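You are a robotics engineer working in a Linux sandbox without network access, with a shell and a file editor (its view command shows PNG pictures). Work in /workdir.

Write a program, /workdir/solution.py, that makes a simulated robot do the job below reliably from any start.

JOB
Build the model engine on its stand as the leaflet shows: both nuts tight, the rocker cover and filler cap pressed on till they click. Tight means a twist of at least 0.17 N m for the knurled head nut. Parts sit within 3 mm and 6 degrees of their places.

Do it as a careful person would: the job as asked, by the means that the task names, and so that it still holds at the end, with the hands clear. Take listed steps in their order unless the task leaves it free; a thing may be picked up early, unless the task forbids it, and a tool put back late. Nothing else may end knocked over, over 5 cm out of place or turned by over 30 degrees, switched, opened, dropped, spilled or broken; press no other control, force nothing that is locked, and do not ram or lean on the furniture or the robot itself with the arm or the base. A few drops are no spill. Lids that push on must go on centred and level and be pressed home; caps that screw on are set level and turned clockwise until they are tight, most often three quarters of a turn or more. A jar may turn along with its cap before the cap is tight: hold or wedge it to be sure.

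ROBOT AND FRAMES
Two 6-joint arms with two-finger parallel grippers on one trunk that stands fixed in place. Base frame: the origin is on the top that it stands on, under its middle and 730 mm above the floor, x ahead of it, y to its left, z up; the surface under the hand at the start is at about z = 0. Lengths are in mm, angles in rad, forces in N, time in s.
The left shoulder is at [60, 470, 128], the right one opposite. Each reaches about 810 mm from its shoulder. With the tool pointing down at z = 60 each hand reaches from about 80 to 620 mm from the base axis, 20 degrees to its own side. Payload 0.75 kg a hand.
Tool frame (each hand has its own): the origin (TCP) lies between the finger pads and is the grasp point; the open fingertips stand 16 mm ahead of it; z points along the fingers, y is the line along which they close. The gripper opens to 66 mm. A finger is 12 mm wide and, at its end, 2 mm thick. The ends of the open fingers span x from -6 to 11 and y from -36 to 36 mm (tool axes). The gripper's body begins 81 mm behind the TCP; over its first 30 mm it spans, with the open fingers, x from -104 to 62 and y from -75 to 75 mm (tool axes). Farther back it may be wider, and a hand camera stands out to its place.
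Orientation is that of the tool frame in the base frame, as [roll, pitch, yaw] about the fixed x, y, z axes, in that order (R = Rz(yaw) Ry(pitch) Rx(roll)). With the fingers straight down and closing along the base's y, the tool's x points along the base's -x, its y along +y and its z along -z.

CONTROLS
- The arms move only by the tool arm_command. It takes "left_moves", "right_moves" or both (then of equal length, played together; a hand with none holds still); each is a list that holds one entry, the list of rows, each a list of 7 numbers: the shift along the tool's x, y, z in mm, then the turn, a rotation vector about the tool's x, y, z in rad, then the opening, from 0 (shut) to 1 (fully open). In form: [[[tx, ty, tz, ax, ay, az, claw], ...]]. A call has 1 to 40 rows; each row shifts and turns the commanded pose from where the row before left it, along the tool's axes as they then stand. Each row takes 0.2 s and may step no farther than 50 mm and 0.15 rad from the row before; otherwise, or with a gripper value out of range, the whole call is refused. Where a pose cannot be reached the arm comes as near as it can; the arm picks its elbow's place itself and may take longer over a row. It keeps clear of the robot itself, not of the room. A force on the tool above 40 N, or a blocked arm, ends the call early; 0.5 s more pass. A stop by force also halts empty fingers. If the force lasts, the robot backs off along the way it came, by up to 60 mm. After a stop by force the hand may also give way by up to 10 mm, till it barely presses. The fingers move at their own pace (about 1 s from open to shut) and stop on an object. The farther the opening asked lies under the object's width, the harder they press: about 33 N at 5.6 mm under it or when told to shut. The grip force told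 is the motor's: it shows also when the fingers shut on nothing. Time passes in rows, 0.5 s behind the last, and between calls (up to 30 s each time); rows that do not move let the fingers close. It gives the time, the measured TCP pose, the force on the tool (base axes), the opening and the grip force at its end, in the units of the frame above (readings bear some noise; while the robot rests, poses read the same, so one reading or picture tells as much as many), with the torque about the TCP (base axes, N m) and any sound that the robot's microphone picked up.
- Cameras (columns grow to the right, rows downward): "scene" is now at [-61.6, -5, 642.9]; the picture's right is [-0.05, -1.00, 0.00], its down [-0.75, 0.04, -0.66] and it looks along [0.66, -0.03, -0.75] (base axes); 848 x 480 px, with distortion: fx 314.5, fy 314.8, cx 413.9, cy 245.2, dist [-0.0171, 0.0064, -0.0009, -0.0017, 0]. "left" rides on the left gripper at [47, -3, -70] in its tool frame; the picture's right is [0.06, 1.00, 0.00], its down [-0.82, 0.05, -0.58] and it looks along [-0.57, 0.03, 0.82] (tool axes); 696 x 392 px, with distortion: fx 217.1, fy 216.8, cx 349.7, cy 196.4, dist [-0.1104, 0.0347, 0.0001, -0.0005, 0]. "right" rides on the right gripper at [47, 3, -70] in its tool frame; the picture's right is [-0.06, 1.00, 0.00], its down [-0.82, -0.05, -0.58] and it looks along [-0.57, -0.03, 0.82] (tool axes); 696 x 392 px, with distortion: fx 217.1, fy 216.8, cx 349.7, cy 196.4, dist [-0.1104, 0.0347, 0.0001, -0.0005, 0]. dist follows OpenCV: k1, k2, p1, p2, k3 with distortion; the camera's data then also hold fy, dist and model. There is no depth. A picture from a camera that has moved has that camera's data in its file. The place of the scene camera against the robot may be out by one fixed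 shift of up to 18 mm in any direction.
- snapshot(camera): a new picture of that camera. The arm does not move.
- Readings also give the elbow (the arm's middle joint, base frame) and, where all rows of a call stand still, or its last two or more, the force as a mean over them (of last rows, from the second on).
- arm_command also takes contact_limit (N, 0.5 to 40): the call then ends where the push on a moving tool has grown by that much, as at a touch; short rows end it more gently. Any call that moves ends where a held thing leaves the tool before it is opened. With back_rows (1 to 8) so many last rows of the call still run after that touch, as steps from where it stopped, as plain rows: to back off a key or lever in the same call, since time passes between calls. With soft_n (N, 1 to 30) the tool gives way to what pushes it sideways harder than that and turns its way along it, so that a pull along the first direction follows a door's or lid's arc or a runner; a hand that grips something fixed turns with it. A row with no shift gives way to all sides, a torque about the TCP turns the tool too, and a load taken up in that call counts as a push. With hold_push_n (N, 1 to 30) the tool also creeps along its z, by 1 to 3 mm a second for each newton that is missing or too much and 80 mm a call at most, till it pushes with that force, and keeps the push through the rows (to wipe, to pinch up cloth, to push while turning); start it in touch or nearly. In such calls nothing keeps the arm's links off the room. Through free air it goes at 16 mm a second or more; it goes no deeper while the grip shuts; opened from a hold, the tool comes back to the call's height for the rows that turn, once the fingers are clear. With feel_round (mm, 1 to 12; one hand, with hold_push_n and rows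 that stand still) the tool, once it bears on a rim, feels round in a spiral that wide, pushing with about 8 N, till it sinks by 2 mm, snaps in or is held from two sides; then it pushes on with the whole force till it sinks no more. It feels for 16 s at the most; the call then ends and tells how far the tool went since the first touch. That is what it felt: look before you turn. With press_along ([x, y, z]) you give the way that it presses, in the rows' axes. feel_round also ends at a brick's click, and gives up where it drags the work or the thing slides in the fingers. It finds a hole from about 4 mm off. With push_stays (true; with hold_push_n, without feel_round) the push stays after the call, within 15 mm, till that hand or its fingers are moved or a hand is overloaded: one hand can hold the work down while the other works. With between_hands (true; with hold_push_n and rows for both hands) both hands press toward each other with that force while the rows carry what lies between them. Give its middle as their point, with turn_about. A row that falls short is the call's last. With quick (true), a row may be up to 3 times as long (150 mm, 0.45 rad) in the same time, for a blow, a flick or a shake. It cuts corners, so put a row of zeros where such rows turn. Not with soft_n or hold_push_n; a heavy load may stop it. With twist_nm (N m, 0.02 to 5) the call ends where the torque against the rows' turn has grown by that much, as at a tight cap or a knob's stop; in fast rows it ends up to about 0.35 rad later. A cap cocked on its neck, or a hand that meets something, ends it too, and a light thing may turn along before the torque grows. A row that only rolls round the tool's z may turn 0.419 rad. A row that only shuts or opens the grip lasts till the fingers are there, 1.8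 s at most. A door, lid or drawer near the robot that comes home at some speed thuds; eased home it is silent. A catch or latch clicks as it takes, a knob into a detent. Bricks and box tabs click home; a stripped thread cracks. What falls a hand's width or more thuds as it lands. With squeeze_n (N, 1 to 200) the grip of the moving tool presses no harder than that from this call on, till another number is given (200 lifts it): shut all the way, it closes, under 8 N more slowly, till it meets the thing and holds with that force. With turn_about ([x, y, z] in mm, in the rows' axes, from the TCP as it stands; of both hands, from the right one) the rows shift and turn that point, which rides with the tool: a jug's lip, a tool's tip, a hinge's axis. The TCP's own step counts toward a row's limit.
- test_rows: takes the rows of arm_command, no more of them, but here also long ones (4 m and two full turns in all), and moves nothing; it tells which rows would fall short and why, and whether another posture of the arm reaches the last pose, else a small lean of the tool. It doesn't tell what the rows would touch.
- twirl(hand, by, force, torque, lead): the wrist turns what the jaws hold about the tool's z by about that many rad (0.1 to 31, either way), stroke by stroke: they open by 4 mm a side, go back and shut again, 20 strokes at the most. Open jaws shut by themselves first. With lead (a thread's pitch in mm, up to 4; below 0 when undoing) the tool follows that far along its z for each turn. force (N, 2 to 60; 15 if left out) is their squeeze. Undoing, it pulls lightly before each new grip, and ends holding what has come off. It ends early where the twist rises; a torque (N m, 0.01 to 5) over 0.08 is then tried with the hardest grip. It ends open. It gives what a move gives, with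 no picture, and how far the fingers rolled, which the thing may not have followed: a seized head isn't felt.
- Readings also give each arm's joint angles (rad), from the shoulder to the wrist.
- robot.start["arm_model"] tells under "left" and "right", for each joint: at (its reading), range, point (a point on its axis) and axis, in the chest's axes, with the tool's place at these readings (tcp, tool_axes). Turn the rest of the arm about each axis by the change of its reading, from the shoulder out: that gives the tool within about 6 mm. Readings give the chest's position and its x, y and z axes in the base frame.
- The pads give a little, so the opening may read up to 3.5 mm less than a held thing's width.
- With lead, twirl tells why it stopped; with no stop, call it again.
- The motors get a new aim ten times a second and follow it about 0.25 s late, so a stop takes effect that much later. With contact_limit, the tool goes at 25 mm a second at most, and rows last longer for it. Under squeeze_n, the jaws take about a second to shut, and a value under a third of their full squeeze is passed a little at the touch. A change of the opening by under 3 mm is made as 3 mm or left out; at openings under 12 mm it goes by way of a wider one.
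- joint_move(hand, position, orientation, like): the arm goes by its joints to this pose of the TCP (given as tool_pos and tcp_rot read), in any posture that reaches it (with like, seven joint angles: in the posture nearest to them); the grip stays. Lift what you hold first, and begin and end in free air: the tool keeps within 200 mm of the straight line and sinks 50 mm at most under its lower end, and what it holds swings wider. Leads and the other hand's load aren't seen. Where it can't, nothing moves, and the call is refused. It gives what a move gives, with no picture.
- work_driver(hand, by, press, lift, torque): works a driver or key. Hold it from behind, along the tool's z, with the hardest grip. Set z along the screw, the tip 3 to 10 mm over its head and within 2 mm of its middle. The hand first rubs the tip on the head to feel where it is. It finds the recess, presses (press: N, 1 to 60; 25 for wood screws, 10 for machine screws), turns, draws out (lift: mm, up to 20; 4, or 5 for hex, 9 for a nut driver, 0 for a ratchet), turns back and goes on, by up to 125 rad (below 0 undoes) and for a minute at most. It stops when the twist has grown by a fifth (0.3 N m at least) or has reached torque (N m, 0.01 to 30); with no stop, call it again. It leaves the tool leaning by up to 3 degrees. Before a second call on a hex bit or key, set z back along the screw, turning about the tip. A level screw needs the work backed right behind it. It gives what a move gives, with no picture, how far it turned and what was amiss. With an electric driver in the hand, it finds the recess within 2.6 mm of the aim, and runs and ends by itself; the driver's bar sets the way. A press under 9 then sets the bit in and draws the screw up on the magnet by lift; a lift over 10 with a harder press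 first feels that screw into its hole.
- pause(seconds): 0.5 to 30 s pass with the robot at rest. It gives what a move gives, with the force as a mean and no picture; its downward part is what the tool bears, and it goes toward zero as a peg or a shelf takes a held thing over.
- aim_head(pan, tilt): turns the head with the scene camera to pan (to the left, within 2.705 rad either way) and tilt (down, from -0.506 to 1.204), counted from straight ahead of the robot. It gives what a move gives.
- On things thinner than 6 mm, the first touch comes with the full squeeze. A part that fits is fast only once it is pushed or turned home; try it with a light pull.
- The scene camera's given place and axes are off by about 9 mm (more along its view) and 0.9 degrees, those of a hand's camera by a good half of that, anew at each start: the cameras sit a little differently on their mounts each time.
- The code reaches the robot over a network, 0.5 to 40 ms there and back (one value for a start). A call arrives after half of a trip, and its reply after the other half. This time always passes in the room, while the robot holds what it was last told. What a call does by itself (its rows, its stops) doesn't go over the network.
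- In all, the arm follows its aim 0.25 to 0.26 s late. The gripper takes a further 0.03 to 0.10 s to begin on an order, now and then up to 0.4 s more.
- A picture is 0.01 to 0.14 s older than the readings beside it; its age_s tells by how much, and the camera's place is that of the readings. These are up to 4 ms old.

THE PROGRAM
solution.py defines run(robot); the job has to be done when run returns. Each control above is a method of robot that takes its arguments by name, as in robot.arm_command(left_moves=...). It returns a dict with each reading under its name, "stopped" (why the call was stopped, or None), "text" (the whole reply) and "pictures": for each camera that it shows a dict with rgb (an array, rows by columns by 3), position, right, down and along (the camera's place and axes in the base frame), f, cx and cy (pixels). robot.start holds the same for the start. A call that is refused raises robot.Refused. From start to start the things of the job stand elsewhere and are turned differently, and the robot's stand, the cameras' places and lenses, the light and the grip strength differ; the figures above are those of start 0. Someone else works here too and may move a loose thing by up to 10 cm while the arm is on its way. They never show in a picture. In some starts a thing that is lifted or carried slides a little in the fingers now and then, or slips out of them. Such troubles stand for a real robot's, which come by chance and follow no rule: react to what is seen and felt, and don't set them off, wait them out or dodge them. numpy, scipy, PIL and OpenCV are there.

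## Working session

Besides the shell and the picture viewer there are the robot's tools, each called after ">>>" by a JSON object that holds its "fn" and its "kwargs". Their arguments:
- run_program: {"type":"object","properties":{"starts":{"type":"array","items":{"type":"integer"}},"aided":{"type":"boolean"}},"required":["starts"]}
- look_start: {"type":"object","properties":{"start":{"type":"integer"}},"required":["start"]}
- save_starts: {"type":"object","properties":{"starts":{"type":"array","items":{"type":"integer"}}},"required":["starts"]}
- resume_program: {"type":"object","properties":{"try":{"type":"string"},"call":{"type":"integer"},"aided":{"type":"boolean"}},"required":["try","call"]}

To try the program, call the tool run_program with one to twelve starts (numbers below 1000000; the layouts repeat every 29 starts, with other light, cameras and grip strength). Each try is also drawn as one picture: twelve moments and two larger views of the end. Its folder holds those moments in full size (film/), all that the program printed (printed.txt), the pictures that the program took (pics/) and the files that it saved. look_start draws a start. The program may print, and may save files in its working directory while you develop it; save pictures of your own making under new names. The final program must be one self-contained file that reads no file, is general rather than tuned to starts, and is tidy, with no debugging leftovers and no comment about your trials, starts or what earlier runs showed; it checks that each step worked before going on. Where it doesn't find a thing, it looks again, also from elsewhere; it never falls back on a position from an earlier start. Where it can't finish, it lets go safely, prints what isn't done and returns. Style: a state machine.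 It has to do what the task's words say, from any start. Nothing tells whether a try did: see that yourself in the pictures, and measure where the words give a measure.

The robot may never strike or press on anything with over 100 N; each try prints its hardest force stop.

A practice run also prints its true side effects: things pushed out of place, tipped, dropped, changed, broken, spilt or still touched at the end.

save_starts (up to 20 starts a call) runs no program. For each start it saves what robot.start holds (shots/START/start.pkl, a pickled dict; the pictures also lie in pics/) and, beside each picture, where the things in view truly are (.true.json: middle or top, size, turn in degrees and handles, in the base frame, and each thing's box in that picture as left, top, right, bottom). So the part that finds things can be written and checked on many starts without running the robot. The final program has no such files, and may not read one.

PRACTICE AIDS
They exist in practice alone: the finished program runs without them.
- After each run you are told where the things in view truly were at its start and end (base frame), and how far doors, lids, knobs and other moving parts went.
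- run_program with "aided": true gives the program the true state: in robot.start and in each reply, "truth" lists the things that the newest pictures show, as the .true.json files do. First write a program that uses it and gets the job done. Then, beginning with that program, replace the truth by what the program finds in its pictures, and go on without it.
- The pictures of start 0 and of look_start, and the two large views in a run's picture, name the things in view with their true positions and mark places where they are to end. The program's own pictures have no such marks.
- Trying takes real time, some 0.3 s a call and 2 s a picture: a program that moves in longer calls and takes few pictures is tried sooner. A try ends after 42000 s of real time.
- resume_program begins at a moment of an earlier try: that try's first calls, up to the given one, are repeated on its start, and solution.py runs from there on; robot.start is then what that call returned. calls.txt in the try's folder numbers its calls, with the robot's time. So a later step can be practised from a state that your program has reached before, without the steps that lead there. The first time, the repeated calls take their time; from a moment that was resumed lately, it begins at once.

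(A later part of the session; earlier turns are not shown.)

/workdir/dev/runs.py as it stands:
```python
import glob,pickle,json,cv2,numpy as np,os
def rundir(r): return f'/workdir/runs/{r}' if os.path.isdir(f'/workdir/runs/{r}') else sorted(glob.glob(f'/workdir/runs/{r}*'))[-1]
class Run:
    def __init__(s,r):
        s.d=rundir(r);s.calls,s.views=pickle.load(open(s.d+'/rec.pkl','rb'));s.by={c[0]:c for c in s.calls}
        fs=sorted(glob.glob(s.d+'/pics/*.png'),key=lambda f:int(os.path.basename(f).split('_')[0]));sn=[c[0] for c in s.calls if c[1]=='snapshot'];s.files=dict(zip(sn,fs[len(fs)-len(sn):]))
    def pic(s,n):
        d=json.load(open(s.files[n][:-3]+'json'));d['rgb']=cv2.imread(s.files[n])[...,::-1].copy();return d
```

```bash
cd /workdir && cmp solution.py sol_070.py && echo same && ls runs | tail -15 && wc -l src/*.py && cat runs/070_start498/printed.txt | tail -30
```

```text
same
069_start485
069_start486
069_start487
070_start488
070_start489
070_start490
070_start491
070_start492
070_start493
070_start494
070_start495
070_start496
070_start497
070_start498
070_start499
   112 src/a_geometry.py
   131 src/b_shape.py
   449 src/c_kit.py
    51 src/d_linkage.py
   166 src/e_belief.py
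   189 src/f_picture.py
   219 src/g_arm.py
   163 src/h_world.py
   259 src/i_finding.py
   398 src/j_plan.py
   205 src/k_scout.py
   457 src/l_handling.py
   191 src/m_job.py
  2990 total
Setback: the fingers did not get round the nut
Setback: the fingers did not get round the nut
Setback: the fingers did not get round the nut
Setback: the fingers did not get round the nut
Setback: the fingers did not get round the nut
Setback: the fingers did not get round the nut
Given up (the fingers did not get round the nut). Not done: nut, rocker cover, filler cap, exhaust stack, air cleaner
```

```bash
cd /workdir && ls runs/070_start498 runs/070_start498/film && wc -l runs/070_start498/calls.txt && cat dev/calls.py && cat dev/mont.py && cat dev/stub.sh
```

```text
runs/070_start498:
calls.txt
film
film.png
pics
printed.txt
solution.py

runs/070_start498/film:
00_0s.png
01_66s.png
02_133s.png
03_198s.png
04_286s.png
05_394s.png
06_539s.png
07_578s.png
08_667s.png
09_830s.png
10_1025s.png
11_1205s.png
1022 runs/070_start498/calls.txt
# usage: calls.py RUN a-b [truthname ...]
import sys;sys.path[:0]=['/workdir/dev','/workdir/src']
from runs import *
np.set_printoptions(suppress=True,linewidth=220,precision=1)
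R=Run(sys.argv[1]);a,b=map(int,sys.argv[2].split('-'));side='left';pos=np.zeros(3)
for n,name,k,r,t,dt in R.calls:
    if 'left_moves' in k or k.get('hand')=='left': side='left'
    if 'right_moves' in k or k.get('hand')=='right': side='right'
    if side+'_tool_pos' in r: pos=np.array(r[side+'_tool_pos'])
    if not a<=n<=b: continue
    if name=='snapshot':
        o=[]
        for w in sys.argv[3:]:
            ts=[x for x in t or [] if w in x['name']]
            if ts: x=min(ts,key=lambda x:np.linalg.norm(x['centre']-pos));o.append(f"{w}{x['centre']}{x['foot_top_z']}y{x['yaw']}T{x['tilt']}".replace('.0',''))
        print(n,'snap',k['camera'][0],*o)
    elif side+'_wrist_force' in r:
        rows=np.array(k.get(side+'_moves',[[[0]*7]])[0]);print(n,name[:5],side[0],len(rows),f'{np.linalg.norm(rows[:,:3].sum(0)):.0f}mm',pos,'F',np.array(r[side+'_wrist_force']),'Mz',r[side+'_moment'][2],'w',r[side+'_width'],r.get('heard') or '',(r['stopped'] or '')[:50])
# mont.py RUN calls... [-s scale] [-c x0,y0,x1,y1] [-n cols]: montage of a run's pictures -> pics/a.png
import sys,glob,cv2,numpy as np
a=sys.argv[1:];opt={}
for k in('-s','-c','-n'):
    if k in a: i=a.index(k);opt[k]=a[i+1];del a[i:i+2]
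ims=[]
L=[l.split() for l in open(f'/workdir/runs/{a[0]}/calls.txt')];snaps=[int(l[0]) for l in L if l[-1]=='snapshot']
F=sorted((f for f in glob.glob(f'/workdir/runs/{a[0]}/pics/*.png') if '/000_' not in f),key=lambda f:int(f.split('/')[-1].split('_')[0]));F=dict(zip(snaps[::-1],F[::-1]))
for n in a[1:]:
    for f in [F[int(n)]]:
        im=cv2.imread(f)
        if '-c' in opt: x0,y0,x1,y1=map(int,opt['-c'].split(','));im=im[y0:y1,x0:x1]
        else: im=cv2.resize(im,(696,392))
        s=float(opt.get('-s',1));im=cv2.resize(im,None,fx=s,fy=s,interpolation=cv2.INTER_CUBIC if s>1 else cv2.INTER_AREA)
        cv2.putText(im,n+f.split('_')[-1][0],(4,14),0,.5,(0,255,255),1);ims.append(im)
c=int(opt.get('-n',2))
while len(ims)%c: ims.append(ims[0]*0)
cv2.imwrite('/workdir/pics/a.png',np.vstack([np.hstack(ims[i:i+c]) for i in range(0,len(ims),c)]))
#!/bin/bash
# stub.sh [RUN CALL] ; env STOP='expr using job,name'
{ echo "import sys; sys.path[:0]=['/workdir/dev']"; echo "import harness,x_job"
[ -n "$STOP" ] && echo "x_job.STOP[0]=lambda job,name: $STOP"
if [ -n "$1" ]; then echo "def run(robot): harness.main(robot,x_job.body,resume=('$1',$2))"; else echo "def run(robot): harness.main(robot,x_job.body)"; fi; } > /workdir/solution.py
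```

```bash
cd /workdir && cat src/l_handling.py
```

```text
from k_scout import *
# ----------------------------------------------------------------------------
# Handling one part
# ----------------------------------------------------------------------------

SLID = spread((3.5, 0.4, 3), (1.5, 8, 1.5))
HARDEST = 33.0  # N: more than any push fit takes
TIGHT, TIGHT_ENOUGH = 0.25, 0.21  # N m: the 0.17 that are asked for, with margins for the reading


class Setback(Exception):
    """A step did not work out."""


class Handling:
    OFFSETS = lattice(*[np.arange(-4, 4.1, 0.25)] * 2, [0])

    def __init__(self, world, move, seat):
        self.world, self.move, self.arm, self.part, self.kind = world, move, move.arm, move.part, move.part.kind
        self.host, self.spot = world.named(self.kind.host or 'stand'), pose(seat)
        self.grasp, self.idle_twists = move.grasp, [0.07]

    @property
    def seat(self):
        return self.host.world @ self.spot

    def jolted(self, by=0.7):
        """The stand is light, and any touch may have moved it."""
        self.world.stand.loosen(spread((by, by, 0.05), (0.05, 0.05, 0.4)))

    def rise(self, by):
        here = self.arm.tool.world
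        self.arm.go(lifted(self.arm, here, here[2, 3] + by), 12, 1)

    def grip_pose(self):
        tool = self.kind.most_like(self.part.world, self.move.start) @ self.grasp.tool
        tips = apply(tool, np.vstack([hand_points(self.grasp.width), hand_points(self.grasp.opening)]))
        margin = 0 if self.kind.thin else 1.5
        return pose(max((self.world.floor_at(tips) + margin - tips[:, 2]).max(), 0) * Z) @ tool

    def reach(self):
        """Brings the open hand down to the part, and tells whether it still lies there."""
        arm, part = self.arm, self.part
        park(self.world, arm)
        arm.opening, planned = self.grasp.opening, self.grip_pose()
        clear = max(self.kind.height - self.kind.lowest, 18, self.kind.size * abs(part.world[2, 0]))
        fly(self.world, arm, lifted(arm, above(planned, clear + 35)))
        leeway = ROLLED if self.kind.ways == ROUND else SHIFTED
        seen = self.world.look(arm, (part, leeway)).shows(part)
        if length((self.grip_pose() - planned)[:3, 3]) > 15:
            return False
        arm.go(lifted(arm, above(self.grip_pose(), clear + (8 if seen else 20))), still=1)
        part.found = self.world.look(arm, (part, leeway)).shows(part)
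        if not part.found or length((self.grip_pose() - planned)[:3, 3]) > 15:
            return False
        arm.go(above(self.grip_pose(), 8), 10, 1)
        fit = self.world.look(arm, (part, ROLLED / 2)).fits[part]
        if fit.count > 30 and fit.share < 0.2:
            part.found = False
            self.rise(clear + 20)
        return part.found

    def take(self):
        arm, part, kind, goal = self.arm, self.part, self.kind, self.grip_pose()
        arm.go(goal, 4)
        miss = (arm.tool.world - goal)[:3, 3]
        for _ in range(4):
            if length(miss[:2]) > 1.8 or abs(miss[2]) > 2:
                miss = arm.settle(goal)
        if kind.thin:
            arm.push(pose(-2 * Z) @ goal)
        ideal = inverse(goal) @ part.world
        print('      take', (arm.tool.world - goal)[:3, 3], arm.force)  # DEBUG
        arm.jaws(0, kind.squeeze)
        if not -4.5 < arm.width - self.grasp.width < 2.5:
            arm.jaws(self.grasp.opening)
            self.rise(40)
            part.found = False
            raise Setback(f'the fingers did not close on the {kind.name}')
        part.hand_to(arm.tool)
        arm.heard = ''
        part.loosen(spread((0.7, 1.5, 0.5), (1, 1, 1.5)), part.pivot)
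        part.oversize.loosen(0.5)
        part.pin(arm.tool, ideal, spread((50, 0.2, 50), (1, 90, 0.4)), part.pivot)
        self.world.look(arm, (part, 0.7 * SLID))
        if kind is not STAND:
            part.as_laid = False
            self.rise(35)
            self.watch()

    @property
    def slipped(self):
        return self.arm.width < self.grasp.width - 7

    def watch(self, *others):
        """Sees whether the part is still in the hand, and how it sits there."""
        if self.slipped:
            raise Setback(f'the {self.kind.name} slipped out of the fingers')
        self.part.loosen(spread((0.2, 0.03, 0.2), (0.1, 0.5, 0.05)), self.part.pivot)
        return self.world.look(self.arm, (self.part, SLID), *others)

    def sink(self, point, height, target, most=0, stride=12):
        """Takes a point of the tool down till a height has fallen to a target, and pushes harder where held back."""
        arm, down, force = self.arm, -self.seat[:3, 2], 0
        creep = arm.CREEP * unit((arm.tool.world[:3, 3] - arm.linkage.shoulder) * (1, 1, 0))
        axes = arm.tool.world[:3, :3]
        while height() > target and force <= max(most, 2.5) and arm.force[2] < HARDEST and not self.clicked:
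            if force and self.skidded:
                break
            before = height()
            step = np.clip(before - target + 2, 3, min(stride, 6) if force else stride)
            goal = pose(apply(arm.tool.world, point) + step * down - creep - axes @ point, axes)
            arm.push(goal, force * down, point)
            print(f'      sink {step:.1f} F{force} -> {height():.1f}', self.miss()[0], arm.force, round(length(rotvec(axes.T @ arm.tool.world[:3, :3])) / DEG, 1))  # DEBUG
            if before - height() < 0.35 * step:
                force += 2.5 if force < 5 else 5
            else:
                axes, force = arm.tool.world[:3, :3], force * (force >= 5)
        return height()

    def lower(self, target, most=0, stride=12):
        return self.sink(self.part.local[:3, 3], self.height, target, most, stride)

    @property
    def clicked(self):
        """Whether the part has snapped home, and has not popped out since."""
        return self.kind.clicks and self.arm.heard.rfind('snap') > self.arm.heard.rfind('pop')

    @property
    def skidded(self):
        """Whether a small part is sliding off the rim of its seat, where a harder push would tip it in the fingers."""
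        return (self.part.held and self.move.mounts and not self.kind.spans_studs
                and self.height() > self.kind.depth - 2.5 and length(self.miss()[0]) > 2.4)

    def release(self, parent, opening):
        self.part.hand_to(parent)
        self.arm.jaws(opening)

    def holding_at(self, place):
        """The tool's pose that holds the part at a place, as it now sits in the fingers."""
        return leaned(self.arm, place @ inverse(self.part.local), self.part.local[:3, 3])

    def set_down(self):
        arm, part, move = self.arm, self.part, self.move
        goal = self.kind.most_like(move.goal, move.goal @ move.grasp.tool @ part.local)
        fly(self.world, arm, self.holding_at(pose(22 * Z) @ goal))
        self.watch()
        arm.go(self.holding_at(pose(5 * Z) @ goal), 6)
        self.sink(NIL, lambda: part.world[2, 3] - goal[2, 3], -1, stride=4)
        self.release(GROUND, self.grasp.opening)
        lying = tilt_of(goal) > 45 * DEG
        settled = pose(NIL, rot(swing(part.world[:3, :3] @ (goal[2, :3] if lying else Z), Z))) @ part.world
        settled[:3, 3] = *part.world[:2, 3], goal[2, 3] if lying else min(goal[2, 3], BOARD_TOP)
        part.put(GROUND, settled, spread(0.4, 0.3))
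        part.loosen(NUDGED, part.pivot)
        self.rise(45)
        part.found = self.world.look(arm, (part, 2 * ROLLED)).shows(part)

    def turn_back(self):
        """Changes the move, so that the part goes back to where it was taken from."""
        self.move = replace(self.move, goal=self.move.start, mounts=False)

    def drag(self):
        """Slides the stand along the board, as it is too heavy to lift."""
        arm, stand, force = self.arm, self.part, 3
        goal = self.move.goal @ inverse(stand.local)
        heading = unit((goal - arm.tool.world)[:3, 3] * (1, 1, 0))
        while (left := (goal - arm.tool.world)[:3, 3] @ heading) > 9 and force <= 15:
            arm.push(blend(arm.tool.world, goal, min(20 / left, 1)), force * heading, TIP * Z)
            print(f'      drag F{force} {left:.0f}', (goal - arm.tool.world)[:3, 3], arm.force)  # DEBUG
            force += 1.5 * ((goal - arm.tool.world)[:3, 3] @ heading > left - 4)
        self.release(GROUND, WIDEST)
        stand.loosen(spread((4, 4, 1), (0.7, 0.7, 2)))
        self.rise(60)
        stand.found = self.world.look(arm, (stand, SHIFTED)).shows(stand)

    def height(self):
        return (inverse(self.seat) @ self.part.world)[2, 3]

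    def over_seat(self, height):
        planned = self.move.goal @ self.grasp.tool @ self.part.local
        return self.holding_at(self.kind.most_like(self.seat, planned) @ pose(height * Z))

    def miss(self):
        """How far the part's underside is off to the side of its seat, and by how much it is turned."""
        ideal = self.kind.most_like(self.seat, self.part.world) @ pose(self.height() * Z)
        return (self.part.world - ideal)[:3, 3], rotvec(self.part.world[:3, :3] @ ideal[:3, :3].T)[2]

    def watch_seat(self):
        return self.watch((self.world.stand, NUDGED), (self.host, None))

    def sees_seat(self):
        return any(map(self.watch_seat().shows, (self.world.stand, self.host)))

    def carry(self):
        """Brings the part over its seat, and finds that with the hand's camera."""
        arm, world, depth = self.arm, self.world, self.kind.depth
        if not (view := world.look(None)).shows(world.stand):
            view.track(world.stand, SHIFTED, 0.55)
        fly(world, arm, self.over_seat(depth + 30))
        if not self.sees_seat():
            if not any(world.look(eye, (world.stand, SHIFTED)).shows(world.stand) for eye in (None, arm)):
                raise Setback('the stand is not where it was')
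            fly(world, arm, self.over_seat(depth + 30))
            self.watch_seat()
        if self.kind.spans_studs:
            for side in (-55, 55):
                arm.go(lifted(arm, pose(side * self.seat[:3, 1]) @ self.over_seat(depth + 22)), still=1)
                self.watch_seat()
            arm.go(self.over_seat(depth + 22))
        arm.go(self.over_seat(depth + 12), 10, 1)
        self.watch_seat()
        self.watch_from_afar()

    def watch_from_afar(self):
        """The scene camera sees from the side how a large part hangs in the fingers."""
        if self.kind.ways != ROUND and self.host is self.world.stand:
            self.world.look(None, (self.part, SLID))

    def align(self, offset):
        """Holds the part just over its seat, so far off to the side."""
        for attempt in range(6):
            self.arm.come_down(pose(offset) @ self.over_seat(self.kind.depth + 5))
            self.watch_seat()
            aside, twist = self.miss()
            print('   align', offset, aside, round(twist / DEG, 1), round(self.height() - self.kind.depth, 1))  # DEBUG
            if length(aside - offset) + 0.7 * self.kind.size * abs(twist) < 0.8 + 0.15 * attempt:
                return
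        if length(aside - offset) > 4:
            self.arm.aim_known = False
            raise Setback(f'the {self.kind.name} could not be held over its seat')

    def learn_from_rim(self):
        """A part that has met the rim of its seat shows at what height it truly is."""
        self.watch_seat()
        print('   rim', round(self.height() - self.kind.depth, 1), self.miss()[0], end='')  # DEBUG
        if -2 < self.height() - self.kind.depth < 5:
            self.part.oversize.loosen()
            relative = pose((self.kind.depth - self.height()) * Z) @ inverse(self.host.world) @ self.part.world
            self.part.pin(self.host, relative, spread((50, 50, 0.5), 90))
        print(' ->', round(self.height() - self.kind.depth, 1), self.miss()[0], round(100 * self.part.oversize.share, 1))  # DEBUG

    def thread(self, force):
        """Works the part down over the tips of the studs, and tells whether it is past their shoulders."""
        kind, past = self.kind, self.kind.depth - STUD_TIP - 5
        self.lower(kind.depth - 4.5, force, 5)
        self.watch_seat()
        for _ in range(9):
            print('   thread', round(self.height() - past - 5, 1), round(self.askew(), 1), self.miss()[0])  # DEBUG
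            if not (kind.rest + 3 if kind.rest else past) < self.upper_end() < kind.depth - 3:
                break
            if self.askew() > 2.5:
                self.level()
            self.arm.wiggle(-4.5 * self.seat[:3, 2] - np.clip(self.miss()[0], -1.2, 1.2), self.part.local[:3, 3])
            self.watch_seat()
        return self.upper_end() < past

    def slide_in(self, force):
        """Lets the part down onto its seat and presses it home, and tells whether it went all the way."""
        kind, play = self.kind, 12 if self.kind.spans_studs else max(4.5, self.kind.height / 8)
        if kind.spans_studs:
            started = self.thread(force)
        else:
            started = self.lower(kind.depth - 4, force) <= kind.depth - (2.5 if kind.clicks else 4) or self.clicked
        if kind.name == 'gasket' or not started:
            return started and length(self.miss()[0]) < 6
        if kind.rest:
            self.lower(kind.rest + 1.5, kind.force + 5)
        elif length(self.miss()[0]) < play + 0.5 and (kind.clicks or 1.5 < self.lower(-3, 5) < 12):
            self.lower(-3, 40 if kind.clicks else 15 if kind.spans_studs else 25, 5)
        self.jolted(max(length(self.miss()[0]) / 2, 0.7))
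        self.watch_seat()
        print('   end', round(self.height(), 1), self.miss()[0], round(self.askew(), 1))  # DEBUG
        if kind.clicks:
            return self.clicked
        return self.height() < kind.rest + 4 and length(self.miss()[0]) < play and self.askew() < 6

    def askew(self):
        """By how much the part's one end is higher than its middle."""
        return self.kind.size * abs((inverse(self.seat) @ self.part.world)[2, 0])

    def upper_end(self):
        return self.height() + self.askew()

    def level(self):
        """A part that is held back at one end tips in the fingers, and would jam on the studs."""
        self.arm.push(pose(self.miss()[0] / 2) @ self.over_seat(self.upper_end() + 1))

    def back_out(self):
        if self.kind.spans_studs:
            self.level()
        self.rise(self.kind.depth + 10 - self.height())

    def get_clear(self):
        if self.move.mounts and length(self.miss()[0]) < 12 and self.height() < self.kind.depth + 5:
            self.back_out()
        self.rise(15)

    def leave_on_seat(self):
        kind, gasket = self.kind, self.world.named('gasket')
        self.release(self.host, kind.width + 8)
        self.part.seat_at(self.spot, spread((0.4, 0.4, 0.2 + kind.rest / 3), 0.4))
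        if kind.name == 'head':
            gasket.seat_at(pose(gasket.kind.seats[0]), spread(0.4, 0.4))

    def insert(self):
        """Tries the likeliest untried place for the seat, allowing for how the hand drifted on its last ways down."""
        chance, drift = (1 + (length(self.OFFSETS) / 1.2) ** 2) ** -2, NIL
        for attempt in range(4 if self.kind.clicks else 7 if self.kind.ways == ROUND else 10):
            self.align(self.OFFSETS[chance.argmax()] - drift)
            aside = self.miss()[0]
            if self.slide_in(min(5 * (attempt + (not self.kind.clicks)), self.kind.force)):
                return self.leave_on_seat()
            self.jolted()
            self.learn_from_rim()
            drift = (drift + np.clip(self.miss()[0] - aside, -3, 3) * (self.height() > self.kind.depth - 3)) / 2
            chance *= 1 - 0.85 * np.exp(-(length(self.OFFSETS - aside - drift) / 1.1) ** 2)
            self.back_out()
            self.watch_from_afar()
            if not self.sees_seat():
                self.carry()
        raise Setback(f'the {self.kind.name} would not go onto its seat')

    def in_place(self):
        """A gasket may still hang on the studs, as the head takes it down; a nut on its thread can only be too high."""
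        off = twist_of(inverse(self.spot) @ self.kind.most_like(self.part.local, self.spot))
        print('   seated', self.part.found, off * (1, 1, 1, 57, 57, 57))  # DEBUG
        if self.kind.name == 'gasket':
            return length(off[:2]) < 3 and off[2] < self.kind.depth - 8
        if self.kind.name == 'nut':
            return off[2] < 4
        return length(off[:3]) < 4 and length(off[3:]) < 7 * DEG

    def look_at_seat(self):
        """Looks for the part on its seat, from other sides too where it is not seen in place."""
        world, part = self.world, self.part
        sought = (part, spread((2, 2, 4), 4)) if self.kind.ways == ROUND else (part, spread((10, 5, 4), 4), 0.56)
        focus, eyes, seen = ((world.stand, NUDGED), sought), [], False
        self.rise(45)
        self.jolted()
        view = world.look(self.arm, *focus)
        while view:
            print('   share', round(view.fits[part].share, 2))  # DEBUG
            seen |= view.shows(part)
            eyes.append(view.camera.world[:3, 3])
            if (seen and self.in_place()) or len(eyes) == 3:
                break
            view = visit(world, apply(part.world, part.kind.height * Z), *focus, lowest=60, unlike=eyes, subject=part)
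        return seen

    def write_off(self):
        """Takes a part that has left the fingers as loose, unless it is on its seat and needs no pressing home."""
        part, kind = self.part, self.kind
        over_seat = self.move.mounts and length(self.miss()[0]) < 5
        if over_seat:
            part.hand_to(self.host)
            part.seat_at(self.spot, spread((0.7, 0.7, 1 + kind.rest / 2), 1))
        part.found = over_seat and self.look_at_seat()
        part.mounted = part.found and length(self.miss()[0]) < 3 and (kind.name == 'piston' or not kind.force)
        if not part.mounted:
            part.hand_to(GROUND)

    def push_piston(self):
        """Pushes the piston down its bore with one fingertip, and tells whether it is down."""
        world, kind, bore = self.world, self.kind, self.spot[0, 3]
        self.rise(45)
        arm, axes, tip = piston_push(world, self.host.world @ pose((bore, 0, self.host.kind.height)))
        if not arm:
            raise Setback('no finger can reach into the bore')
        self.arm, arm.opening, self.spot = arm, WIDEST, pose((bore, 0, BORES[bore]))

        def over(height):
            return pose(apply(self.host.world, (bore, 0, self.host.kind.height + height)) - axes @ tip, axes)

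        park(world, arm)
        fly(world, arm, lifted(arm, over(kind.rest + 30)))
        world.look(arm, (world.stand, NUDGED), (self.host, None))
        for _ in range(4):
            arm.come_down(goal := over(kind.rest + 3))
            if length((arm.tool.world - goal)[:2, 3]) < 1.3:
                break
        self.jolted()
        self.part.seat_at(self.spot, spread((0.4, 0.4, 1.5), 0.4))
        return self.sink(tip, lambda: apply(inverse(self.seat) @ arm.tool.world, tip)[2] - kind.height, 1.2, 20) < 3

    def round_nut(self, higher=0):
        heading = bearing((inverse(self.seat) @ self.arm.tool.world)[:3, 1]) - np.pi / 2
        higher += np.clip(self.height() / 2, 0, 3)
        return leaned(self.arm, pose(higher * Z) @ over_nut(self.seat, heading), TIP * Z)

    def face_nut(self):
        """Brings the hand that reaches it best upright over the nut."""
        self.rise(25)
        self.arm = min(self.world.arms, key=lambda arm: turning_strain(arm, self.seat) - 0.3 * (arm is self.arm))
        self.arm.opening = self.grasp.opening
        park(self.world, self.arm)
        fly(self.world, self.arm, lifted(self.arm, pose(25 * Z) @ over_nut(self.seat, outward(self.arm, self.seat))))

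    def clear_roll(self, first):
        """The first angle of the last joint at which the open fingers pass beside the valve gear."""
        closing = bearing((inverse(self.seat) @ self.arm.tool.world)[:3, 1]) + self.arm.motors[5]
        return next(roll for roll in first + np.arange(0, np.pi, 0.05) if abs(np.sin(closing - roll)) > 0.75)

    def clear_of_head(self):
        return apply(inverse(self.seat) @ self.arm.tool.world, TIP * Z)[2] > 2.5

    def take_nut(self, first):
        """Turns the open hand back well above the valve gear, and closes it lightly on the nut, clear of the head."""
        arm = self.arm
        for higher in (14, 18, 22):
            arm.go(self.round_nut(higher), 6)
            if free := (arm.tool.world - self.round_nut())[2, 3] > 8:
                break
        arm.opening = self.grasp.opening
        if not free or arm.roll(self.clear_roll(first)):
            raise Setback('the hand did not come free of the nut')
        self.jolted()
        self.part.loosen(spread((0, 0, 0.6), 0))
        self.world.look(arm, (self.world.stand, NUDGED), (self.part, None))
        for attempt in range(8):
            miss = arm.settle(self.round_nut())
            print('      nut miss', miss, self.part.local[:3, 3], arm.force[2])  # DEBUG
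            if length(miss[:2]) < 1.3 + 0.2 * attempt and miss[2] < 1.7 + 0.12 * attempt and self.clear_of_head():
                arm.jaws(0, 8)
                if self.clear_of_head():
                    break
                arm.jaws(self.grasp.opening)
        else:
            raise Setback('the fingers did not get round the nut')
        if arm.width < self.kind.width - 6:
            raise Setback('the fingers did not close on the nut')

    def stroke(self, slowly):
        """Runs the nut down by most of a turn in a light grip, and tells whether it met resistance."""
        self.take_nut(-2.8)
        stopped = self.arm.roll(2.8, 0.17 if slowly else 0.41, twist_nm=0.07)
        print('   stroke', round(self.arm.motors[5], 2), self.arm.moment[2], self.arm.width, (inverse(self.seat) @ self.arm.tool.world)[:3, 3])  # DEBUG
        if not stopped:
            self.idle_twists.append(self.arm.moment[2])
        self.arm.jaws(self.kind.width + 8)
        return bool(stopped) or self.idle_twists[-1] > np.median(self.idle_twists) + 0.08

    def tighten(self):
        """Turns the nut in small steps in the hardest grip, and tells whether it got tight."""
        self.take_nut(-2.4)
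        self.arm.jaws(0)
        arm, twists, last = self.arm, [0.0], self.arm.aim[5] + 2.5
        arm.push(arm.tool.world, -8 * self.seat[:3, 2], TIP * Z)
        while arm.aim[5] < last and np.mean(twists[-2:]) < TIGHT and arm.width > self.kind.width - 6:
            if arm.roll(arm.aim[5] + np.clip(TIGHT - twists[-1], 0.04, 0.2 if twists[1:] else 0.1)):
                break
            twists.append(float(arm.moment[2] - np.median(self.idle_twists)))
            if twists[-1] > TIGHT / 2:
                last = min(last, arm.aim[5] + 0.9)
        print('   tighten', np.round(twists, 2).tolist())  # DEBUG
        arm.jaws(self.kind.width + 8)
        return np.mean(sorted(twists)[-2:]) >= TIGHT_ENOUGH
```

```bash
cd /workdir && cat src/g_arm.py src/m_job.py
```

```text
from f_picture import *
# ----------------------------------------------------------------------------
# One arm: moving it in spite of friction, and what it feels
# ----------------------------------------------------------------------------


def camera_pose(data):
    axes = Rotation.from_matrix(np.array([data['right'], data['down'], data['along']]).T).as_matrix()
    return pose(data['position'], axes)


class Stopped(Exception):
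    """A move ended early, or did not get where it should."""


class Arm:
    STIFFNESS = np.array([70, 250, 215, 80, 75, 12]) * 1e3
    BAND, BAND_PER_LEVER = np.array([3, 4, 7, 3, 1.5, 4.5]) / 1e3, np.array([0, 6, 0, 0, 0, 0]) / 1e3
    DROOP_PER_LEVER = np.array([0, -11, -11, 0, 0, 0]) / 1e3
    LEAST_RUN = np.array([8, 0, 0, 12, 12, 16]) / 1e3
    WRIST_REACH, WRIST_BEND, ELBOW_ASIDE, TOUCH = 601.0, 2.15, 545.0, 6.0
    MAST, MAST_ASIDE = np.array([-60.0, 0.0]), 95.0
    WIGGLE, WIGGLE_FORCE = 1.2, 1.2
    CREEP = 0.2  # how far the hand drifts outward in a step down

    def __init__(self, robot, side, belief):
        start = robot.start
        self.robot, self.side = robot, side
        self.linkage = Linkage(start['arm_model'][side], np.array(start['chest position']))
        self.tool = TrueTool(belief, self.linkage)
        self.heard = ''
        self.read(start)
        self.mount = inverse(self.reading) @ camera_pose(start['pictures'][side])
        self.camera = Frame(belief, self.tool, self.mount, spread((3, 3, 7), 0.35))
        self.aim, self.aim_known = self.motors, False
        self.bias, self.rows_run = np.zeros(6), 0
        self.opening, self.calibrated = WIDEST, False

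    def read(self, reply):
        self.reply = reply
        self.stands_at(pose(reply[self.side + '_tool_pos'],
                            Rotation.from_euler('xyz', reply[self.side + '_tcp_rot']).as_matrix()))
        self.width = reply[self.side + '_width']
        self.force, self.moment = (np.array(reply[self.side + name]) for name in ('_wrist_force', '_moment'))
        self.heard += str(reply.get('heard') or '')

    def stands_at(self, reading):
        self.reading, self.motors = reading, self.linkage.angles(reading)
        self.tool.moved_to(self.motors)

    def strain(self, world):
        """How near a pose lies to the arm's limits: 0 when easy, over 1 when out of reach."""
        q = self.tool.motors_for(world)
        wrist = apply(world, -self.linkage.links[2] * Z)
        stretch = length(wrist - self.linkage.shoulder)
        to_mast = length(np.linspace(self.linkage.shoulder, wrist, 25)[:, :2] - self.MAST).min()
        elbow = self.linkage.shoulder[1] + self.linkage.links[0] * np.sin(q[1]) * np.sin(q[0])
        room = ((self.WRIST_REACH - stretch) / 25, (self.ELBOW_ASIDE + elbow) / 30, (to_mast - self.MAST_ASIDE) / 30,
                (2.75 - q[2]) / 0.3, (2.0 - abs(q[3])) / 0.5, (self.WRIST_BEND - q[4]) / 0.05, (q[4] - 0.2) / 0.3,
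                (2.95 - abs(q[5])) / 0.4)
        return max(0.0, 1 - min(room))

    def within_range(self, way):
        """A hand that leans inward has to straighten as it rises."""
        return np.minimum(way, np.where(np.arange(6) == 4, self.WRIST_BEND + 0.01, np.inf))

    def may_go(self, world):
        """Asks the robot about a pose near the arm's foot or the camera's mast, as it keeps clear of them by itself."""
        points = apply(world, hand_points(WIDEST))
        to_foot, to_mast = self.linkage.shoulder * (1, 1, 0.1) - points, points * (-1, -1, 0)
        to_body = min(np.vstack([to_foot[length(to_foot).argmin()], to_mast[length(to_mast).argmin()]]), key=length)
        if length(to_body) > 150 or length(to_foot).min() < 105:
            return length(to_body) > 150
        goal = self.tool.motors_for(pose(4 * unit(to_body)) @ world)
        way = [self.linkage.tool(q) for q in np.linspace(self.aim, goal, 10)]
        verdict = self.test(way)
        return 'the other arm' in verdict or not re.search(rf'short: row [\d, ]*{len(way) - 1} ', verdict)

    def has_room(self):
        """Whether the arm is free all round: where it is not, a move by its joints would take another posture."""
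        way = [pose(14 * side) @ self.reading for side in (NIL, X, -X, Y, -Y, -Z)]
        return 'would meet' not in self.test(way) and self.motors[4] < 2.14

    def test(self, way):
        return self.robot.test_rows(**{self.side + '_moves': [self.rows_along(way)]})['text']

    def rows_along(self, way):
        return [twist_of(inverse(a) @ b).tolist() + [self.claw] for a, b in zip(way, way[1:])]

    def friction(self, q):
        """The middle and half the width of the band in which the aim may lead a joint without moving it."""
        levers = self.linkage.levers(q)
        return self.bias + self.DROOP_PER_LEVER * levers, self.BAND + self.BAND_PER_LEVER * np.abs(levers)

    def take_aim(self, aim):
        """Sets the aim outright, as a stop moves it and the reckoning of it drifts over many rows."""
        tool = self.linkage.tool(aim)
        try:
            self.read(self.robot.joint_move(hand=self.side, position=tool[:3, 3].tolist(),
                                            orientation=Rotation.from_matrix(tool[:3, :3]).as_euler('xyz').tolist()))
        except self.robot.Refused:
            return
        self.aim_known, self.bias, self.rows_run = not self.reply['stopped'], np.zeros(6), 0
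        self.aim = aim if self.aim_known else self.motors

    @property
    def claw(self):
        return float(np.clip(self.opening / WIDEST, 0, 1))

    def play(self, rows, **how):
        """Runs rows, and tells why they were stopped."""
        self.rows_run += len(rows)
        for first in range(0, len(rows), 40):
            self.read(self.robot.arm_command(**{self.side + '_moves': [rows[first:first + 40]]}, **how))
            if self.reply['stopped']:
                self.aim, self.aim_known = self.motors, False
                break
        return self.reply['stopped']

    def rows_to(self, aims):
        rows = []
        for aim in aims:
            a, b = self.linkage.tool(self.aim), self.linkage.tool(aim)
            step = twist_of(inverse(a) @ b)
            count = int(max(length(step[:3]) / 48, length(step[3:]) / 0.145)) + 1
            rows += self.rows_along([blend(a, b, i / count) for i in range(count + 1)])
            self.aim = aim
        return rows

    def send(self, aims, still=0):
        if self.play(self.rows_to(aims + aims[-1:] * still)):
            raise Stopped(self.reply['stopped'])

    def aims_for(self, way):
        """Aims that lead each joint along a way of motor angles by as much as its friction takes."""
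        if not self.aim_known and self.has_room():
            self.take_aim(self.motors + self.friction(self.motors)[0] - self.bias)
        lead, last, aims = 0, self.motors, []
        for q in way:
            middle, band = self.friction(q)
            lead, last = np.clip(lead + (q - last) / 0.0015, -1, 1), q
            aims.append(q + middle + lead * band)
        return aims

    def follow(self, way, still=0):
        """Moves through free air, and learns from where the joints come to rest."""
        way = self.within_range(way)
        before = way[-2] if len(way) > 1 else self.motors
        self.send(self.aims_for(way), still)
        if length(self.linkage.tool(way[-1])[:3, 3] - self.reading[:3, 3]) > 18:
            self.aim, self.aim_known = self.motors, False
            raise Stopped('the arm fell short')
        if self.force[2] > self.TOUCH:
            return
        middle, band = self.friction(self.motors)
        lead = self.aim - self.motors - middle
        moved = np.abs(way[-1] - before) > 0.002
        self.bias += np.where(moved, 0.6 * (lead - band * np.sign(way[-1] - before)), lead - np.clip(lead, -band, band))
        self.bias = np.clip(self.bias, -0.035, 0.035)
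        if self.rows_run > 300 and np.abs(self.bias).max() > 0.016:
            self.aim_known = False

    def straight_way(self, goal, stride):
        here = self.tool.world
        step = twist_of(inverse(here) @ goal)
        count = int(max(length(step[:3]) / stride, length(step[3:]) / 0.1) * 1.5) + 1
        return [self.tool.motors_for(blend(here, goal, s))
                for s in np.sin(np.linspace(0, np.pi / 2, count + 1)[1:]) ** 2]

    def go(self, goal, stride=25.0, still=0):
        self.follow(self.straight_way(goal, stride), still)

    def come_down(self, goal):
        """Comes to a pose afresh from above, each joint from the same side, as friction allows no small step."""
        q = self.tool.motors_for(goal)
        away = self.tool.motors_for(above(goal, 11)) - q
        away += np.where(away < -0.004, -1, 1) * np.maximum(self.LEAST_RUN - np.abs(away), 0)
        self.follow([q + share * away for share in (1, 1, 1, 0.65, 0.3, 0)])

    def settle(self, goal):
        """Comes down to a pose, and tells by how much it has missed it."""
        self.come_down(goal)
        if (self.tool.world - goal)[2, 3] > 1.7:
            self.push(goal)
        return (self.tool.world - goal)[:3, 3]

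    def lead_for(self, force, point):
        """By how much the aim has to lead the joints for a force at a point of the tool."""
        force = self.tool.world[:3, :3].T @ force
        return self.linkage.jacobian(self.motors).T @ np.r_[force, cross(point, force)] / self.STIFFNESS

    def push(self, goal, force=NIL, point=NIL):
        """Goes towards a pose as far as it can, with a force to spare."""
        self.send([aim + self.lead_for(force, point) for aim in self.aims_for(self.straight_way(goal, 6))], 1)

    def wiggle(self, shift, point):
        """Pushes on by a short shift, and on the way presses a point of the tool lightly to each side in turn."""
        sides = np.vstack([ring(8)[np.arange(8) * 3 % 8], NIL])
        way = [self.tool.motors_for(pose(self.WIGGLE * side + share * shift) @ self.tool.world)
               for side, share in zip(sides, np.linspace(0.4, 1, len(sides)))]
        aims = [aim + self.lead_for(self.WIGGLE_FORCE * side, point) for aim, side in zip(self.aims_for(way), sides)]
        self.send(list(np.repeat(aims, 2, axis=0)))

    def jaws(self, opening, squeeze=200):
        """Lets the arm go slack and moves the fingers. They open in short steps, as a tip may be caught on a part."""
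        rows = self.rows_to(self.aims_for([self.motors]))
        for step in np.r_[np.arange(opening, self.width, -3.2)[:0:-1], opening]:
            self.opening = step
            rows.append([0.0] * 6 + [self.claw])
        if self.play(rows, squeeze_n=squeeze):
            raise Stopped(self.reply['stopped'])

    def roll(self, angle, pace=0.41, **how):
        """Turns the hand about its own axis to an angle of the last joint, and tells why it was stopped."""
        self.aims_for([])
        by = float(angle - self.aim[5])
        count = int(abs(by) / pace) + 1
        self.aim = np.r_[self.aim[:5], angle]
        return self.play([[0.0] * 5 + [by / count, self.claw]] * count, **how)
from l_handling import *
# ----------------------------------------------------------------------------
# The job, as a state machine: each state does one thing and names the next
# ----------------------------------------------------------------------------


class Job:
    MOST_SETBACKS, MOST_MOVES, MOST_PLACES, MOST_STROKES = 5, 10, 45, 16

    def __init__(self, robot):
        self.robot, self.world = robot, World(robot)
        self.scout = Scout(self.world)
        self.steps = [(kind, seat) for kind in KINDS for seat in kind.seats]
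        self.handling, self.trouble = None, ''
        self.setbacks = self.moves = self.drags = self.strokes = 0

    def run(self, state):
        while state:
            try:
                state = state()
            except (Setback, Stopped, self.robot.Refused) as trouble:
                print('Setback:', trouble)
                self.trouble, self.setbacks = str(trouble), self.setbacks + 1
                if state == self.finish:
                    break
                state = self.recover if self.setbacks <= self.MOST_SETBACKS else self.finish
            if state and any('crash' in arm.heard for arm in self.world.arms):
                state = self.give_up('something was heard to break')
        if self.steps:
            print(f'Given up ({self.trouble}). Not done:', ', '.join(kind.name for kind, _ in self.steps))
        else:
            print('The engine is built.')

    def give_up(self, trouble):
        self.trouble = trouble
        return self.finish

    def survey(self):
        for arm in self.world.arms:
            arm.take_aim(arm.linkage.angles(PARKED[arm.side]))
        for pan in (0.0, 0.25, -0.25):
            self.scout.survey(pan)
            if self.world.stand.found and self.world.named('radiator').found:
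                break
        return self.calibrate if self.world.stand.found else self.give_up('the stand was not found')

    def calibrate(self):
        for arm in self.world.arms:
            if not arm.calibrated:
                park(self.world, arm)
                if self.scout.calibrate(arm) < 4:
                    raise Setback(f'the {arm.side} camera did not see the parts')
                arm.calibrated = True
        return self.search

    def search(self):
        if self.scout.missing_large():
            park(self.world)
            self.scout.survey(0.15 * (self.setbacks % 3 - 1))
        if not self.world.stand.found:
            raise Setback('the stand was not found')
        self.scout.search(self.MOST_PLACES)
        if not self.loose_parts():
            raise Setback(f'no {self.steps[0][0].name} was found')
        return self.choose

    def loose_parts(self):
        return [part for part in self.world.present() if part.kind is self.steps[0][0] and not part.mounted]

    def choose(self):
        if not self.steps:
            return self.finish
        world, (kind, seat), self.handling = self.world, self.steps[0], None
        if not self.loose_parts() or not world.stand.found:
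            return self.search
        self.moves += 1
        if self.moves > self.MOST_MOVES:
            return self.give_up(f'the {kind.name} could not be brought to its place')
        move = StandPlanner(world).next_move(0.8 + 0.1 * self.drags) if kind is KINDS[0] else Move()
        if not move.arm:
            place = world.named(kind.host).world @ pose(seat)
            for part in sorted(self.loose_parts(), key=lambda part: (round(tilt_of(part.world)), part.middle[0])):
                move = Planner(world, part, place).next_move()
                if move.arm:
                    break
            else:
                for part in self.loose_parts():
                    part.found = False
                raise Setback(f'the {kind.name} is out of reach')
        self.handling, self.strokes = Handling(world, move, seat), 0
        return self.pick

    def pick(self):
        handling = self.handling
        if not handling.reach():
            return self.choose if handling.part.found else self.search
        handling.take()
        if handling.kind is STAND:
            return self.drag
        return self.insert if handling.move.mounts else self.set_down

    def drag(self):
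        self.drags += 1
        self.handling.drag()
        return self.choose

    def set_down(self):
        self.handling.set_down()
        return self.choose if self.handling.part.found else self.search

    def insert(self):
        self.handling.carry()
        self.handling.insert()
        return self.fasten()

    def fasten(self):
        return {'piston': self.push, 'nut': self.screw}.get(self.handling.kind.name, self.check)

    def push(self):
        if not self.handling.push_piston():
            raise Setback('the piston stuck in its bore')
        return self.check

    def screw(self):
        self.strokes += 1
        if self.strokes == 1:
            self.handling.face_nut()
        if self.strokes > self.MOST_STROKES:
            return self.give_up('the nut did not get tight')
        return self.tighten if self.handling.stroke(slowly=self.strokes > 5) or self.strokes > 9 else self.screw

    def tighten(self):
        return self.check if self.handling.tighten() else self.screw

    def check(self):
        """Sees that the part sits in its place; one that went home but does not show is sought on the table."""
        handling, part = self.handling, self.handling.part
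        part.found = seen = handling.look_at_seat()
        if not seen:
            self.scout.search(5)
            if not part.mounted:
                raise Setback(f'the {part.name} fell off its seat')
        part.found = True
        if (seen and not handling.in_place()) or (part.kind.clicks and not handling.clicked):
            if part.name != 'nut':
                part.hand_to(GROUND)
                part.mounted = False
            raise Setback(f'the {part.name} is not home')
        if not seen:
            print(f'The {part.name} was felt to go home and is not on the table, but does not show on its seat.')
        self.steps.pop(0)
        self.handling, self.setbacks, self.moves = None, 0, 0
        return self.choose

    def recover(self):
        """Frees the hands after a setback, and takes the job up again where it stands."""
        if not all(arm.calibrated for arm in self.world.arms):
            return self.calibrate if self.world.stand.found else self.survey
        handling = self.handling
        if handling is None:
            return self.search
        arm, part = handling.arm, handling.part
        arm.read(self.robot.pause(seconds=1.0))
        if part.held and part.kind is not STAND and not handling.slipped:
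            handling.get_clear()
            if part.kind.ways == ROUND or (self.setbacks % 2 == 0 and not part.kind.has_holder):
                handling.turn_back()
            return self.insert if handling.move.mounts else self.set_down
        arm.jaws(max(arm.opening, handling.grasp.width + 8))
        if part.held:
            handling.write_off()
        if part.mounted:
            return self.fasten()
        handling.rise(30)
        return self.choose if part.found else self.search

    def finish(self):
        """Puts down what is still in a hand, and takes the hands clear."""
        handling = self.handling
        if handling and handling.part.held and handling.kind is STAND:
            handling.release(GROUND, WIDEST)
        elif handling and handling.part.held:
            handling.turn_back()
            handling.set_down()
        if self.world.board.found:
            park(self.world)


def run(robot):
    job = Job(robot)
    job.run(job.survey)
```

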